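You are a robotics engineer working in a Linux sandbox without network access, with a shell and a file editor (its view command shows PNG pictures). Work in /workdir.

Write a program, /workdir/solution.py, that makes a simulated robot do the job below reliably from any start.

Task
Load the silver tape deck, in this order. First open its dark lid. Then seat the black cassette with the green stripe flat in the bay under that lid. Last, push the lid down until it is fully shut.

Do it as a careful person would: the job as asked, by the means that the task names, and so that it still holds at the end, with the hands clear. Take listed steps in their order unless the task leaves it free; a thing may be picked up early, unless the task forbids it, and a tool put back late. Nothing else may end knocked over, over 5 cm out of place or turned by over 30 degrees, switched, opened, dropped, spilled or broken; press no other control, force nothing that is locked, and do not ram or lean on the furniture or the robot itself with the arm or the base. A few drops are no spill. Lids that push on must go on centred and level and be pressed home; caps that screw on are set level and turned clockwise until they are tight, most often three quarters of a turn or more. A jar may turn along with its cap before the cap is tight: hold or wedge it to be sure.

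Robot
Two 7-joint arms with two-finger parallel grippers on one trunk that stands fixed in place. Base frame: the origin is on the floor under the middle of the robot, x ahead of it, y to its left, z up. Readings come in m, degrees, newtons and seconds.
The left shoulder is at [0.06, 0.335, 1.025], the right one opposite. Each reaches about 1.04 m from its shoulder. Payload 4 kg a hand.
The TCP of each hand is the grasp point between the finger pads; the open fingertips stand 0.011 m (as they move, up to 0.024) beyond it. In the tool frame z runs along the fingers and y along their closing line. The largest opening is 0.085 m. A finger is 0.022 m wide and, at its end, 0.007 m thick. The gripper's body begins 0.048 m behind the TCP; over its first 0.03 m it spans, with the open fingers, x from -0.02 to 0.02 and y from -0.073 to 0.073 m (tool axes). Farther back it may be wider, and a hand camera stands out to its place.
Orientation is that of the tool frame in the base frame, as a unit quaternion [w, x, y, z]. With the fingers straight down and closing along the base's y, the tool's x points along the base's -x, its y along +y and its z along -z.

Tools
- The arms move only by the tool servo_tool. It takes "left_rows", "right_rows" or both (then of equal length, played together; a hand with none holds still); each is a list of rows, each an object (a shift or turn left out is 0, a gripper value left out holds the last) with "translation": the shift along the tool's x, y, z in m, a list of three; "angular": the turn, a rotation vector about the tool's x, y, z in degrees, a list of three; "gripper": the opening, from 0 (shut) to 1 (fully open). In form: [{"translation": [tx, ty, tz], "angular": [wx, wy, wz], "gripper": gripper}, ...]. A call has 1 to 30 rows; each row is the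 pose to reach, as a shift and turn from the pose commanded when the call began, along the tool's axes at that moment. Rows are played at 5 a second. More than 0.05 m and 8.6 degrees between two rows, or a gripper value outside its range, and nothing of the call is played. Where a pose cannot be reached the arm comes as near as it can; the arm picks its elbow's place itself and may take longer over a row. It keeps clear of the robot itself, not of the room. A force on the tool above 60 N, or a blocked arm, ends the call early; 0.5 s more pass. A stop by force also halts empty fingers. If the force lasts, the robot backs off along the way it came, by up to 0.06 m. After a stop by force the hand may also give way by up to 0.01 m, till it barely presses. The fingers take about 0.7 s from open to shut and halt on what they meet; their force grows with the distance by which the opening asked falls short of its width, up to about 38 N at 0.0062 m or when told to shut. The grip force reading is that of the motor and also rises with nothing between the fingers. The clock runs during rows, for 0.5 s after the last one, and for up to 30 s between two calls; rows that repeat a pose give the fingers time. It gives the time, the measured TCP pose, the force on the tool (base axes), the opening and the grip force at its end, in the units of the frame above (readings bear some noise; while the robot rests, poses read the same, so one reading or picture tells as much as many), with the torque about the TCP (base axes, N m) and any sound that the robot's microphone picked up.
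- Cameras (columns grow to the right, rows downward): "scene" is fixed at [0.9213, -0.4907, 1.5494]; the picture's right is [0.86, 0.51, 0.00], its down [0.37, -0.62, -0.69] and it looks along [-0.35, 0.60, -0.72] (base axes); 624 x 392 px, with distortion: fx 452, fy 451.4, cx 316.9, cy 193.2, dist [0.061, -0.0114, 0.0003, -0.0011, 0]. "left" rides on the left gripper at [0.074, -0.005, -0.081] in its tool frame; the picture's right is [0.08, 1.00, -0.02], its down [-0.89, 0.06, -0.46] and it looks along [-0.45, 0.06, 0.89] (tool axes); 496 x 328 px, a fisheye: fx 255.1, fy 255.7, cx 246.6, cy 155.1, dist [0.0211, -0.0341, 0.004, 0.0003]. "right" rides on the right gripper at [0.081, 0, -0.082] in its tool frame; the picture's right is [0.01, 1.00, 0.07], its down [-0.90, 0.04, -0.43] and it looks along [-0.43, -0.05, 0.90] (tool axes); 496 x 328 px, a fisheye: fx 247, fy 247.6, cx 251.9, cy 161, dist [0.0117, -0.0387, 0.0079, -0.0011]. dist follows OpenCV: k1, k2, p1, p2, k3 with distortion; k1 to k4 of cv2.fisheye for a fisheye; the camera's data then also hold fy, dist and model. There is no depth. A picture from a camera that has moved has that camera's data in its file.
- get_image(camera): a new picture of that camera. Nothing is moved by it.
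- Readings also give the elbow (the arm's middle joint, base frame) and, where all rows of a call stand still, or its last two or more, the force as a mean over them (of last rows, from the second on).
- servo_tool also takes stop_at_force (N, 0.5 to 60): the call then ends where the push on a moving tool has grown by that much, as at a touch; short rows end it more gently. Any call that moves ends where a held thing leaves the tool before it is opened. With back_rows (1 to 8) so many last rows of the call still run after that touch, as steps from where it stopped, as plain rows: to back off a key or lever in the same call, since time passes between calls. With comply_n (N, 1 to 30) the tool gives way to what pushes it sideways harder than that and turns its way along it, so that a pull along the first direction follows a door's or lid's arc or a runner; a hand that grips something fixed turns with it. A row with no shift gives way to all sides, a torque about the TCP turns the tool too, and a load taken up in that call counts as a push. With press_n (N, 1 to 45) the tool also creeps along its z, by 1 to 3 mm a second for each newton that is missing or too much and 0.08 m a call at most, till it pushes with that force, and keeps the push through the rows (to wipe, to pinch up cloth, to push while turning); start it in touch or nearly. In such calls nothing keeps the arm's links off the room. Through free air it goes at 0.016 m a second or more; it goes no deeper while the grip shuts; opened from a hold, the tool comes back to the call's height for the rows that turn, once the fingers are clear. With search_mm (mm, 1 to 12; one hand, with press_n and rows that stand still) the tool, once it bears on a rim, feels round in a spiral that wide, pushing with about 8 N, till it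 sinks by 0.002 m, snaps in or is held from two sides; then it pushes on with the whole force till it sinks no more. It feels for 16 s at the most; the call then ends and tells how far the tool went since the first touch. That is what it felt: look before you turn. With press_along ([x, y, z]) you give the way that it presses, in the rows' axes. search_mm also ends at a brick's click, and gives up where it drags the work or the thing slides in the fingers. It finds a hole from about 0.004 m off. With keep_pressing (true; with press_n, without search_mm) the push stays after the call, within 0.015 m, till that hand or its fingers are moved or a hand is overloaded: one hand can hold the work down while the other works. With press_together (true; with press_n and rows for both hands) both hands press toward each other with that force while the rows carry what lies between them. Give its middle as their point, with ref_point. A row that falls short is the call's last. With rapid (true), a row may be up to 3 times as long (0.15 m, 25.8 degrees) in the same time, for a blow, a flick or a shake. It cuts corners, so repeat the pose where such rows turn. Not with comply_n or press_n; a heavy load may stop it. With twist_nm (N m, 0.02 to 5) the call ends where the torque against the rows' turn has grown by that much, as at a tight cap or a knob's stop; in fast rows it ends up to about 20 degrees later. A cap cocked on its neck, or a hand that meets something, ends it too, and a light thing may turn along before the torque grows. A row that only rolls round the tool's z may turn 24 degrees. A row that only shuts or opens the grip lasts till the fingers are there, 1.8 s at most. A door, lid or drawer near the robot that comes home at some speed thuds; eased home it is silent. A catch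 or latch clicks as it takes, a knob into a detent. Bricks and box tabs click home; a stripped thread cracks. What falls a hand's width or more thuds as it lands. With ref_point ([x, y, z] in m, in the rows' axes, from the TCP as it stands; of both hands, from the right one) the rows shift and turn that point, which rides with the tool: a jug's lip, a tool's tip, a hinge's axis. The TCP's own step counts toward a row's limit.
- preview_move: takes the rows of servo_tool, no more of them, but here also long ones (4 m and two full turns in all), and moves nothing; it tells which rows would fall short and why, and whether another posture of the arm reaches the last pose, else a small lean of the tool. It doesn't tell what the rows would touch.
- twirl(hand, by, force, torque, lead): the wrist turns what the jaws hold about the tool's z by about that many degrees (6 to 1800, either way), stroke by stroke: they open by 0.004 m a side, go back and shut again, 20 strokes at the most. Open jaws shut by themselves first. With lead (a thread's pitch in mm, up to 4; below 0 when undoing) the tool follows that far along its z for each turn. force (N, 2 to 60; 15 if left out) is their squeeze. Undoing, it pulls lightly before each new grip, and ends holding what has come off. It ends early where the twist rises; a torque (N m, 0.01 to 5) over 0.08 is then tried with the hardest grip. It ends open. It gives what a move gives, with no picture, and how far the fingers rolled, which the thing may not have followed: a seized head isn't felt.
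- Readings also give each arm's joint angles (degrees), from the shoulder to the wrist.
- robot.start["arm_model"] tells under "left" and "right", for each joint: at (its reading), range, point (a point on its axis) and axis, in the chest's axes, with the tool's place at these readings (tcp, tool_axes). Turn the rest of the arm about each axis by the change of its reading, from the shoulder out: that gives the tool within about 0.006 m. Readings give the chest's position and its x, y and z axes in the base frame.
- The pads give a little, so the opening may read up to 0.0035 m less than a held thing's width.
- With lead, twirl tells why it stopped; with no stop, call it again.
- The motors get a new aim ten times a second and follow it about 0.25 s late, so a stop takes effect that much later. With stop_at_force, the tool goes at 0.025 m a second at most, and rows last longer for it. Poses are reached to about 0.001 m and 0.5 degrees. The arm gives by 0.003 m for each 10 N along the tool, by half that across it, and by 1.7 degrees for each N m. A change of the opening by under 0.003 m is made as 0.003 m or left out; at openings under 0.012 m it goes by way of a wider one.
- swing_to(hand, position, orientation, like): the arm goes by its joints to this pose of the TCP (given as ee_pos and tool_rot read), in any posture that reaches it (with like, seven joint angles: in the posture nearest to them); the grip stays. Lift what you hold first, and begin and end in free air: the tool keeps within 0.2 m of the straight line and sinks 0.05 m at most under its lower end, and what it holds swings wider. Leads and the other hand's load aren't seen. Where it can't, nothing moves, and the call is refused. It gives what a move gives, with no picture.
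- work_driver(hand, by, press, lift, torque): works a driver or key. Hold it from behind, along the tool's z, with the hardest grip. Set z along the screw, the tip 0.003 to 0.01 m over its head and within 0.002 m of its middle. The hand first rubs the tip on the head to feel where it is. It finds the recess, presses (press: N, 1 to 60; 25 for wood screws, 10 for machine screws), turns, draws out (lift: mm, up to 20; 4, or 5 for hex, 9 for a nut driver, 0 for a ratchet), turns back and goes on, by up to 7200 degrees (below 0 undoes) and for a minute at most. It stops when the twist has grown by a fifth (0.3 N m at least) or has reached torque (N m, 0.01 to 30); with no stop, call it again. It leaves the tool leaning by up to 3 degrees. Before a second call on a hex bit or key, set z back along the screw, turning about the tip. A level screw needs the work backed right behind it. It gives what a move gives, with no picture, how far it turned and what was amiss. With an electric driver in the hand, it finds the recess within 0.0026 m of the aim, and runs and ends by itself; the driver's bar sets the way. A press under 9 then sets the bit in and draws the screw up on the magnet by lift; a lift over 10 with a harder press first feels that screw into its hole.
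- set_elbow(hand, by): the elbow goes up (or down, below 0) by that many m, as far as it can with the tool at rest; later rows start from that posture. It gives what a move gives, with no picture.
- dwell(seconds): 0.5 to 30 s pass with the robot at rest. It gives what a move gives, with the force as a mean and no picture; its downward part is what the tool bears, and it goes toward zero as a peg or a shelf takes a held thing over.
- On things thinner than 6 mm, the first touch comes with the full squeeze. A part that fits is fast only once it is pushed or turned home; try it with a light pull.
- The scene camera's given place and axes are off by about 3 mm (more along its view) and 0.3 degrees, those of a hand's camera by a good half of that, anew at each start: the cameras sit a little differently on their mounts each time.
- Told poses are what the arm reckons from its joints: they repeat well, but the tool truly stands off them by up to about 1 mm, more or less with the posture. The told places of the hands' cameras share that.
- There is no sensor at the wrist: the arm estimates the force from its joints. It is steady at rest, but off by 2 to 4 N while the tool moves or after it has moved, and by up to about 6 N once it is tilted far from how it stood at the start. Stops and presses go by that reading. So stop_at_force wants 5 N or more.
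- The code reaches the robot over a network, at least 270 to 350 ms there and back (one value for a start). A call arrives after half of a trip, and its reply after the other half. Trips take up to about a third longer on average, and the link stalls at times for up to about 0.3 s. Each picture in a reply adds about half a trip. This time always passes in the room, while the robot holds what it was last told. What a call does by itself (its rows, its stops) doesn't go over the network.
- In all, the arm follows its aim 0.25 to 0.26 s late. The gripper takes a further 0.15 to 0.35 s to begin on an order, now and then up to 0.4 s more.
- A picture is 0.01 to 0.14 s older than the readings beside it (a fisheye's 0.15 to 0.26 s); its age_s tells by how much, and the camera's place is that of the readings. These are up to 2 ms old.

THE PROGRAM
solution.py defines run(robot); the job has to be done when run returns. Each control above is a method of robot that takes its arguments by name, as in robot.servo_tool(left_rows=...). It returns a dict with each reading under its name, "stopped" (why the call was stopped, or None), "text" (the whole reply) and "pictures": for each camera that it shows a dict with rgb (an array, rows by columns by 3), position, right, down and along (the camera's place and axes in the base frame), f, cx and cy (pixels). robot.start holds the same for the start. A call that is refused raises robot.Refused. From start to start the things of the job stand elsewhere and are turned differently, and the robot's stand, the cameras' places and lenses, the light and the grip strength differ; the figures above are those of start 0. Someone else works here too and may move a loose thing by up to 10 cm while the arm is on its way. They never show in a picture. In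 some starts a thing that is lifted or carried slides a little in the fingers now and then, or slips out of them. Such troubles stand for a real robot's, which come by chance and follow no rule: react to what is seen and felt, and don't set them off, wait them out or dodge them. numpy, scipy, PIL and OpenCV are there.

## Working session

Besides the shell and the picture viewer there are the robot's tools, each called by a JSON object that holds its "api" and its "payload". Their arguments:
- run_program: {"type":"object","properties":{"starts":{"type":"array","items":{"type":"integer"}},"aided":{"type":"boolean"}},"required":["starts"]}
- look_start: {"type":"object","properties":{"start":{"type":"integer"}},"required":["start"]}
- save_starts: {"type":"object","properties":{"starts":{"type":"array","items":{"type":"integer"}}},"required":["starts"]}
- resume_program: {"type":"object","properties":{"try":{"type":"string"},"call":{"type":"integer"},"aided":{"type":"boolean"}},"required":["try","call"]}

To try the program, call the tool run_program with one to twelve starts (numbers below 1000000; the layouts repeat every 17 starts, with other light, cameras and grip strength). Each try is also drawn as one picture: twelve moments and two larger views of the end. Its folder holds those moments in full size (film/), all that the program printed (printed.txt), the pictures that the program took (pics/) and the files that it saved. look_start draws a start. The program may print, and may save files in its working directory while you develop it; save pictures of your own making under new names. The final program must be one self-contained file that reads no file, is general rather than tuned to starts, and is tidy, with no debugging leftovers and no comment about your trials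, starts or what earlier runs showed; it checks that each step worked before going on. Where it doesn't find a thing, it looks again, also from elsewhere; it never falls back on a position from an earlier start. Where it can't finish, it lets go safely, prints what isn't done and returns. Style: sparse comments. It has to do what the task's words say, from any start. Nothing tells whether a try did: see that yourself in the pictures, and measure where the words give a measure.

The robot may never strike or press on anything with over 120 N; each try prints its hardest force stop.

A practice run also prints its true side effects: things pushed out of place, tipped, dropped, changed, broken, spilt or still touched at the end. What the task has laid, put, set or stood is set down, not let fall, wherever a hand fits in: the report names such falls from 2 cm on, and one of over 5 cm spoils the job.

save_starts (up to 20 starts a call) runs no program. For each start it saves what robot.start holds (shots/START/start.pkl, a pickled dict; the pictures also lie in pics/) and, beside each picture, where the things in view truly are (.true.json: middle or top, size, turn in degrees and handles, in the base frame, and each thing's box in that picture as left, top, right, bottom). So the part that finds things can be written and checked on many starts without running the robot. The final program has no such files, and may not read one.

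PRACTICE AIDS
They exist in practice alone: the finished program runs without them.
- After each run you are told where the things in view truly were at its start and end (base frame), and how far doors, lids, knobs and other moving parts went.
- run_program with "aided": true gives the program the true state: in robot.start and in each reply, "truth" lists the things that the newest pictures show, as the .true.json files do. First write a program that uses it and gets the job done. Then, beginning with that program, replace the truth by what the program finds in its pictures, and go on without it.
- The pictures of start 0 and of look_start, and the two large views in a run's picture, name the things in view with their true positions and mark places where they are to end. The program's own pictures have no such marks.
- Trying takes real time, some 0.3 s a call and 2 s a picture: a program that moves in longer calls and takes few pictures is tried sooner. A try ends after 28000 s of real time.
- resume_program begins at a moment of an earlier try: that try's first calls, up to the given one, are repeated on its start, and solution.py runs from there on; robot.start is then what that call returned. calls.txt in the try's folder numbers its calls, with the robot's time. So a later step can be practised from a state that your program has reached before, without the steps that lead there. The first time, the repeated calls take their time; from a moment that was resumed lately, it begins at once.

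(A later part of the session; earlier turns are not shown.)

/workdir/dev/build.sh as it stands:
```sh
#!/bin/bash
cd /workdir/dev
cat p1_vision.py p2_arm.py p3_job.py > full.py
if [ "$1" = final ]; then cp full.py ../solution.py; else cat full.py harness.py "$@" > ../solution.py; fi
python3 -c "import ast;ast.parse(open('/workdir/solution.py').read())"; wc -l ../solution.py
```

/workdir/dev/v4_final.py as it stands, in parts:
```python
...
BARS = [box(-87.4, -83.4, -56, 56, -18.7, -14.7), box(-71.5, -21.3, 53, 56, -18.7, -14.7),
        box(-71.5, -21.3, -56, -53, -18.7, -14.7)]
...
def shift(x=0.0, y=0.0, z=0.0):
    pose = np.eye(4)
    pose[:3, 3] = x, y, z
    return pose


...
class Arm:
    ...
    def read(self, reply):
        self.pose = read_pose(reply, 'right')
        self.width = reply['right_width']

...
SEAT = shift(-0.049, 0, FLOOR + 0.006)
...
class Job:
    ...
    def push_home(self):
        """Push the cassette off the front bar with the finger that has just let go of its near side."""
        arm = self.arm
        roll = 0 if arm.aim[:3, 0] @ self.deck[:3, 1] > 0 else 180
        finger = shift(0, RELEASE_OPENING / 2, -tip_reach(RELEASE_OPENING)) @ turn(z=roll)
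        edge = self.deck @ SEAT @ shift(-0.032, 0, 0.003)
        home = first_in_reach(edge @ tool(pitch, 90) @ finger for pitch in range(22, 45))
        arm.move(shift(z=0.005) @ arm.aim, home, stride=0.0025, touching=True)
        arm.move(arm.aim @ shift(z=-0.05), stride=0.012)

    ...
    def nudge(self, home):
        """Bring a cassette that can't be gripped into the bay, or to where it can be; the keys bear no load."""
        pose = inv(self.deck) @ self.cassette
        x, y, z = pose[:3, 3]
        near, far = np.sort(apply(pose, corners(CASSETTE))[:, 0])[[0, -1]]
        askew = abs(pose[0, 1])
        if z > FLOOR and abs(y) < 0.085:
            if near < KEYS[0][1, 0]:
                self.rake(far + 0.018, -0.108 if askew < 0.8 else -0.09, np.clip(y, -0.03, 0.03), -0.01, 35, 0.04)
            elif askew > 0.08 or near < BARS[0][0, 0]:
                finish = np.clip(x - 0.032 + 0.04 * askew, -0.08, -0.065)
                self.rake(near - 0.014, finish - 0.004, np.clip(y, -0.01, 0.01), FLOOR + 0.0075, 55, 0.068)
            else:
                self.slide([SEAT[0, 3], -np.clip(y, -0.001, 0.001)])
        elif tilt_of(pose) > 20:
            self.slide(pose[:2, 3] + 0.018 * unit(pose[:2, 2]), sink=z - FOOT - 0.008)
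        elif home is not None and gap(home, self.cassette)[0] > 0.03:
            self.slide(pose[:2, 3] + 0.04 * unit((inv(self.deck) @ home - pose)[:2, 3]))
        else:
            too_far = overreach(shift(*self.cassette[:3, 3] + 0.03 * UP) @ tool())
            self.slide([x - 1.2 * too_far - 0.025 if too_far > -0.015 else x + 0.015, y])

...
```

View /tmp/two.png

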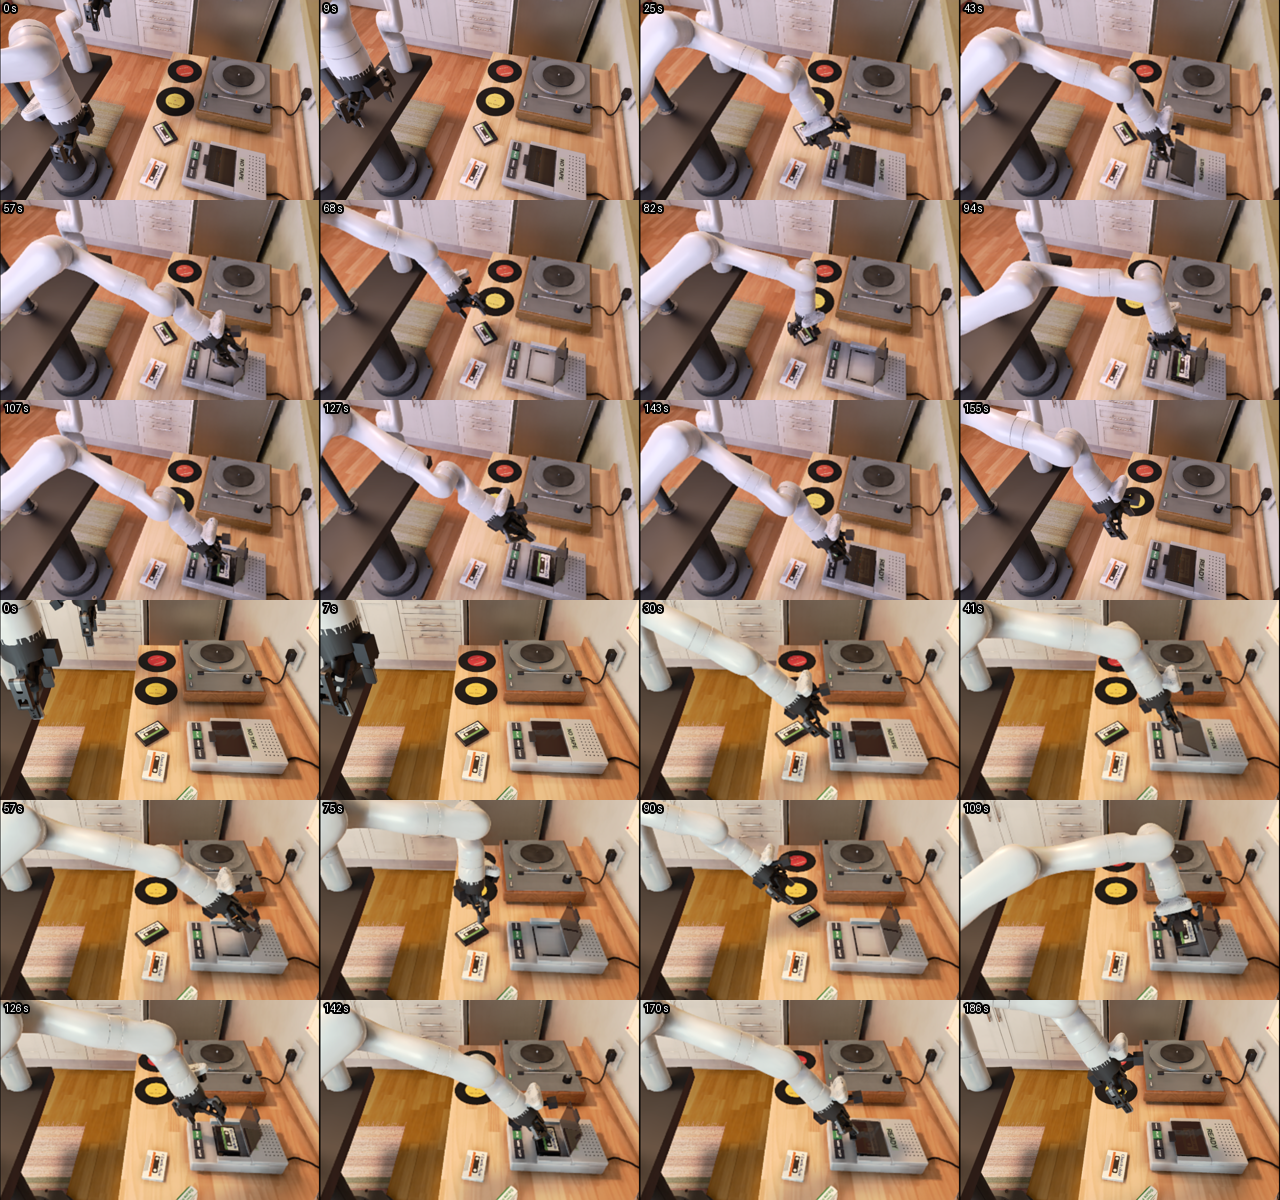

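```bash
cd /workdir; python3 - <<'E'
p='dev/p3_job.py'; s=open(p).read()
for old,new in (("elif askew > 0.08 or near < BARS[0][0, 0]:","elif askew > 0.08 or near < BARS[0][1, 0] + 0.001:"),
                ("edge = self.deck @ SEAT @ shift(-0.032, 0, 0.003)","edge = self.deck @ SEAT @ shift(-0.031, 0, 0.003)")):
    assert s.count(old)==1; s=s.replace(old,new)
old="""        askew = abs(pose[0, 1])
"""
new="""        askew = abs(pose[0, 1])
        on_front_bar = near < BARS[0][0, 0] or (near < BARS[0][1, 0] + 0.002 and pose[0, 2] > 0.035)
"""
assert s.count(old)==1; s=s.replace(old,new)
s=s.replace("elif askew > 0.08 or near < BARS[0][1, 0] + 0.001:","elif askew > 0.08 or on_front_bar:")
open(p,'w').write(s)
E
dev/build.sh final; diff dev/v4_final.py solution.py
```

```text
1072 ../solution.py
976c976
<         edge = self.deck @ SEAT @ shift(-0.032, 0, 0.003)
---
>         edge = self.deck @ SEAT @ shift(-0.031, 0, 0.003)
1006a1007
>         on_front_bar = near < BARS[0][0, 0] or (near < BARS[0][1, 0] + 0.002 and pose[0, 2] > 0.035)
1010c1011
<             elif askew > 0.08 or near < BARS[0][0, 0]:
---
>             elif askew > 0.08 or on_front_bar:
```

{"api": "resume_program", "payload": {"try": "032_start6807", "call": 46}}

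```text
start 6807: the program ran to its end; ended at 188 s after 36 calls; force stops 0; side effects: none; picture: runs/033_start6807/film.png
truly, at the start (base frame, m): tape deck lid middle [0.879, -0.186, 0.865], turned to -0.0 degrees (shut 0.0, open 100.0); cassette tape middle [0.698, -0.092, 0.808], turned -149.0 degrees; tape deck bay top [0.883, -0.186, 0.846], turned -93.0 degrees; yellow label record middle [0.671, 0.116, 0.803], turned -6.0 degrees; record player stop key middle [0.801, 0.069, 0.868], slid to -0.0 (shut 0.0, open 0.002); record player start key middle [0.804, 0.119, 0.868], slid to -0.0 (shut 0.0, open 0.002)
truly, at the end (base frame, m): tape deck lid middle [0.879, -0.186, 0.865], turned to -0.0 degrees (shut 0.0, open 100.0); cassette tape middle [0.881, -0.185, 0.852], turned -93.0 degrees; tape deck bay top [0.882, -0.186, 0.846], turned -93.0 degrees; tape deck play key middle [0.792, -0.163, 0.849], slid to -0.0 (shut 0.0, open 0.003); tape deck fast forward key middle [0.791, -0.199, 0.849], slid to -0.0 (shut 0.0, open 0.003); tape deck rewind key middle [0.794, -0.127, 0.849], slid to -0.0 (shut 0.0, open 0.003); tape deck stop key middle [0.789, -0.235, 0.849], slid to -0.0 (shut 0.0, open 0.003); cassette tape middle [0.656, -0.244, 0.808], turned -101.0 degrees; tape deck middle [0.899, -0.187, 0.832], turned -93.0 degrees; tall speaker middle [0.747, -0.45, 0.897], turned -115.0 degrees; record player stop key middle [0.801, 0.069, 0.868], slid to -0.0 (shut 0.0, open 0.002); record player start key middle [0.804, 0.119, 0.868], slid to -0.0 (shut 0.0, open 0.002); archive bench slide top drawer middle [0.764, -0.2, 0.676], slid to 0.0 (shut 0.0, open 0.368); slide scanner power switch middle [0.851, -0.455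, 0.862], slid to 0.0 (shut 0.0, open 0.014); yellow label record middle [0.671, 0.116, 0.803], turned -6.0 degrees; record player tone arm middle [0.962, 0.085, 0.905], turned to -0.0 degrees (shut 0.0, open 4.0)
truly, parts that move: tape deck lid turns from 0 (shut) to 100 (open) degrees: -0 at the start, -0 to 96.5 on the way, -0 at the end; record player stop key slides from 0 (shut) to 2 (open) mm: -0 at the start, -0 to -0 on the way, -0 at the end; record player start key slides from 0 (shut) to 2 (open) mm: -0 at the start, -0 to -0 on the way, -0 at the end; tape deck fast forward key slides from 0 (shut) to 3 (open) mm: -0 at the start, -0 to -0 on the way, -0 at the end; tape deck play key slides from 0 (shut) to 3 (open) mm: -0 at the start, -0 to -0 on the way, -0 at the end; tape deck stop key slides from 0 (shut) to 3 (open) mm: -0 at the start, -0 to -0 on the way, -0 at the end; tape deck rewind key slides from 0 (shut) to 3 (open) mm: -0 at the start, -0 to -0 on the way, -0 at the end; archive bench slide top drawer slides from 0 (shut) to 368 (open) mm: 0 at the start, 0 to 0 on the way, 0 at the end
Done: the cassette is seated and the lid is shut.
```

{"api": "resume_program", "payload": {"try": "032_start8503", "call": 58}}

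```text
start 8503: the program ran to its end; ended at 217 s after 36 calls; force stops 0; side effects: none; picture: runs/034_start8503/film.png
truly, at the start (base frame, m): tape deck lid middle [0.849, -0.118, 0.863], turned to -0.0 degrees (shut 0.0, open 100.0); cassette tape middle [0.621, -0.041, 0.806], turned 33.0 degrees; tape deck bay top [0.852, -0.119, 0.844], turned -95.0 degrees; yellow label record middle [0.65, 0.19, 0.801], turned -8.0 degrees; record player stop key middle [0.779, 0.139, 0.866], slid to -0.0 (shut 0.0, open 0.002); record player start key middle [0.784, 0.189, 0.866], slid to -0.0 (shut 0.0, open 0.002); cassette tape middle [0.624, -0.169, 0.806], turned -103.0 degrees; box of gauze pads middle [0.685, -0.327, 0.853], turned -138.0 degrees; tape deck rewind key middle [0.766, -0.057, 0.847], slid to -0.0 (shut 0.0, open 0.003)
truly, at the end (base frame, m): tape deck lid middle [0.849, -0.118, 0.863], turned to -0.0 degrees (shut 0.0, open 100.0); cassette tape middle [0.85, -0.119, 0.85], turned -95.0 degrees; tape deck bay top [0.852, -0.119, 0.844], turned -95.0 degrees; tape deck fast forward key middle [0.76, -0.129, 0.847], slid to -0.0 (shut 0.0, open 0.003); tape deck play key middle [0.763, -0.093, 0.847], slid to -0.0 (shut 0.0, open 0.003); tape deck stop key middle [0.757, -0.164, 0.847], slid to -0.0 (shut 0.0, open 0.003); tape deck rewind key middle [0.766, -0.057, 0.847], slid to -0.0 (shut 0.0, open 0.003); cassette tape middle [0.624, -0.169, 0.806], turned -103.0 degrees; box of gauze pads middle [0.685, -0.327, 0.853], turned -138.0 degrees; tape deck middle [0.869, -0.12, 0.83], turned -95.0 degrees; record player stop key middle [0.779, 0.139, 0.866], slid to -0.0 (shut 0.0, open 0.002); record player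 start key middle [0.784, 0.189, 0.866], slid to -0.0 (shut 0.0, open 0.002); archive bench slide top drawer middle [0.733, -0.128, 0.674], slid to 0.0 (shut 0.0, open 0.368); slide scanner power switch middle [0.811, -0.386, 0.86], slid to 0.0 (shut 0.0, open 0.014); yellow label record middle [0.65, 0.19, 0.801], turned -8.0 degrees; record player tone arm middle [0.941, 0.15, 0.904], turned to -0.0 degrees (shut 0.0, open 4.0)
truly, parts that move: tape deck lid turns from 0 (shut) to 100 (open) degrees: -0 at the start, -0 to 96.5 on the way, -0 at the end; record player stop key slides from 0 (shut) to 2 (open) mm: -0 at the start, -0 to -0 on the way, -0 at the end; record player start key slides from 0 (shut) to 2 (open) mm: -0 at the start, -0 to -0 on the way, -0 at the end; tape deck rewind key slides from 0 (shut) to 3 (open) mm: -0 at the start, -0 to -0 on the way, -0 at the end; tape deck play key slides from 0 (shut) to 3 (open) mm: -0 at the start, -0 to -0 on the way, -0 at the end; tape deck fast forward key slides from 0 (shut) to 3 (open) mm: -0 at the start, -0 to -0 on the way, -0 at the end; tape deck stop key slides from 0 (shut) to 3 (open) mm: -0 at the start, -0 to -0 on the way, -0 at the end; archive bench slide top drawer slides from 0 (shut) to 368 (open) mm: 0 at the start, 0 to 0 on the way, 0 at the end
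Done: the cassette is seated and the lid is shut.
```

```bash
cd /workdir; wc -l solution.py; awk 'length>120' solution.py | wc -l; python -c "import ast;ast.parse(open('solution.py').read())"; ls runs | tail -5
```

```text
1072 solution.py
0
032_start6807
032_start850016
032_start8503
033_start6807
034_start8503
```

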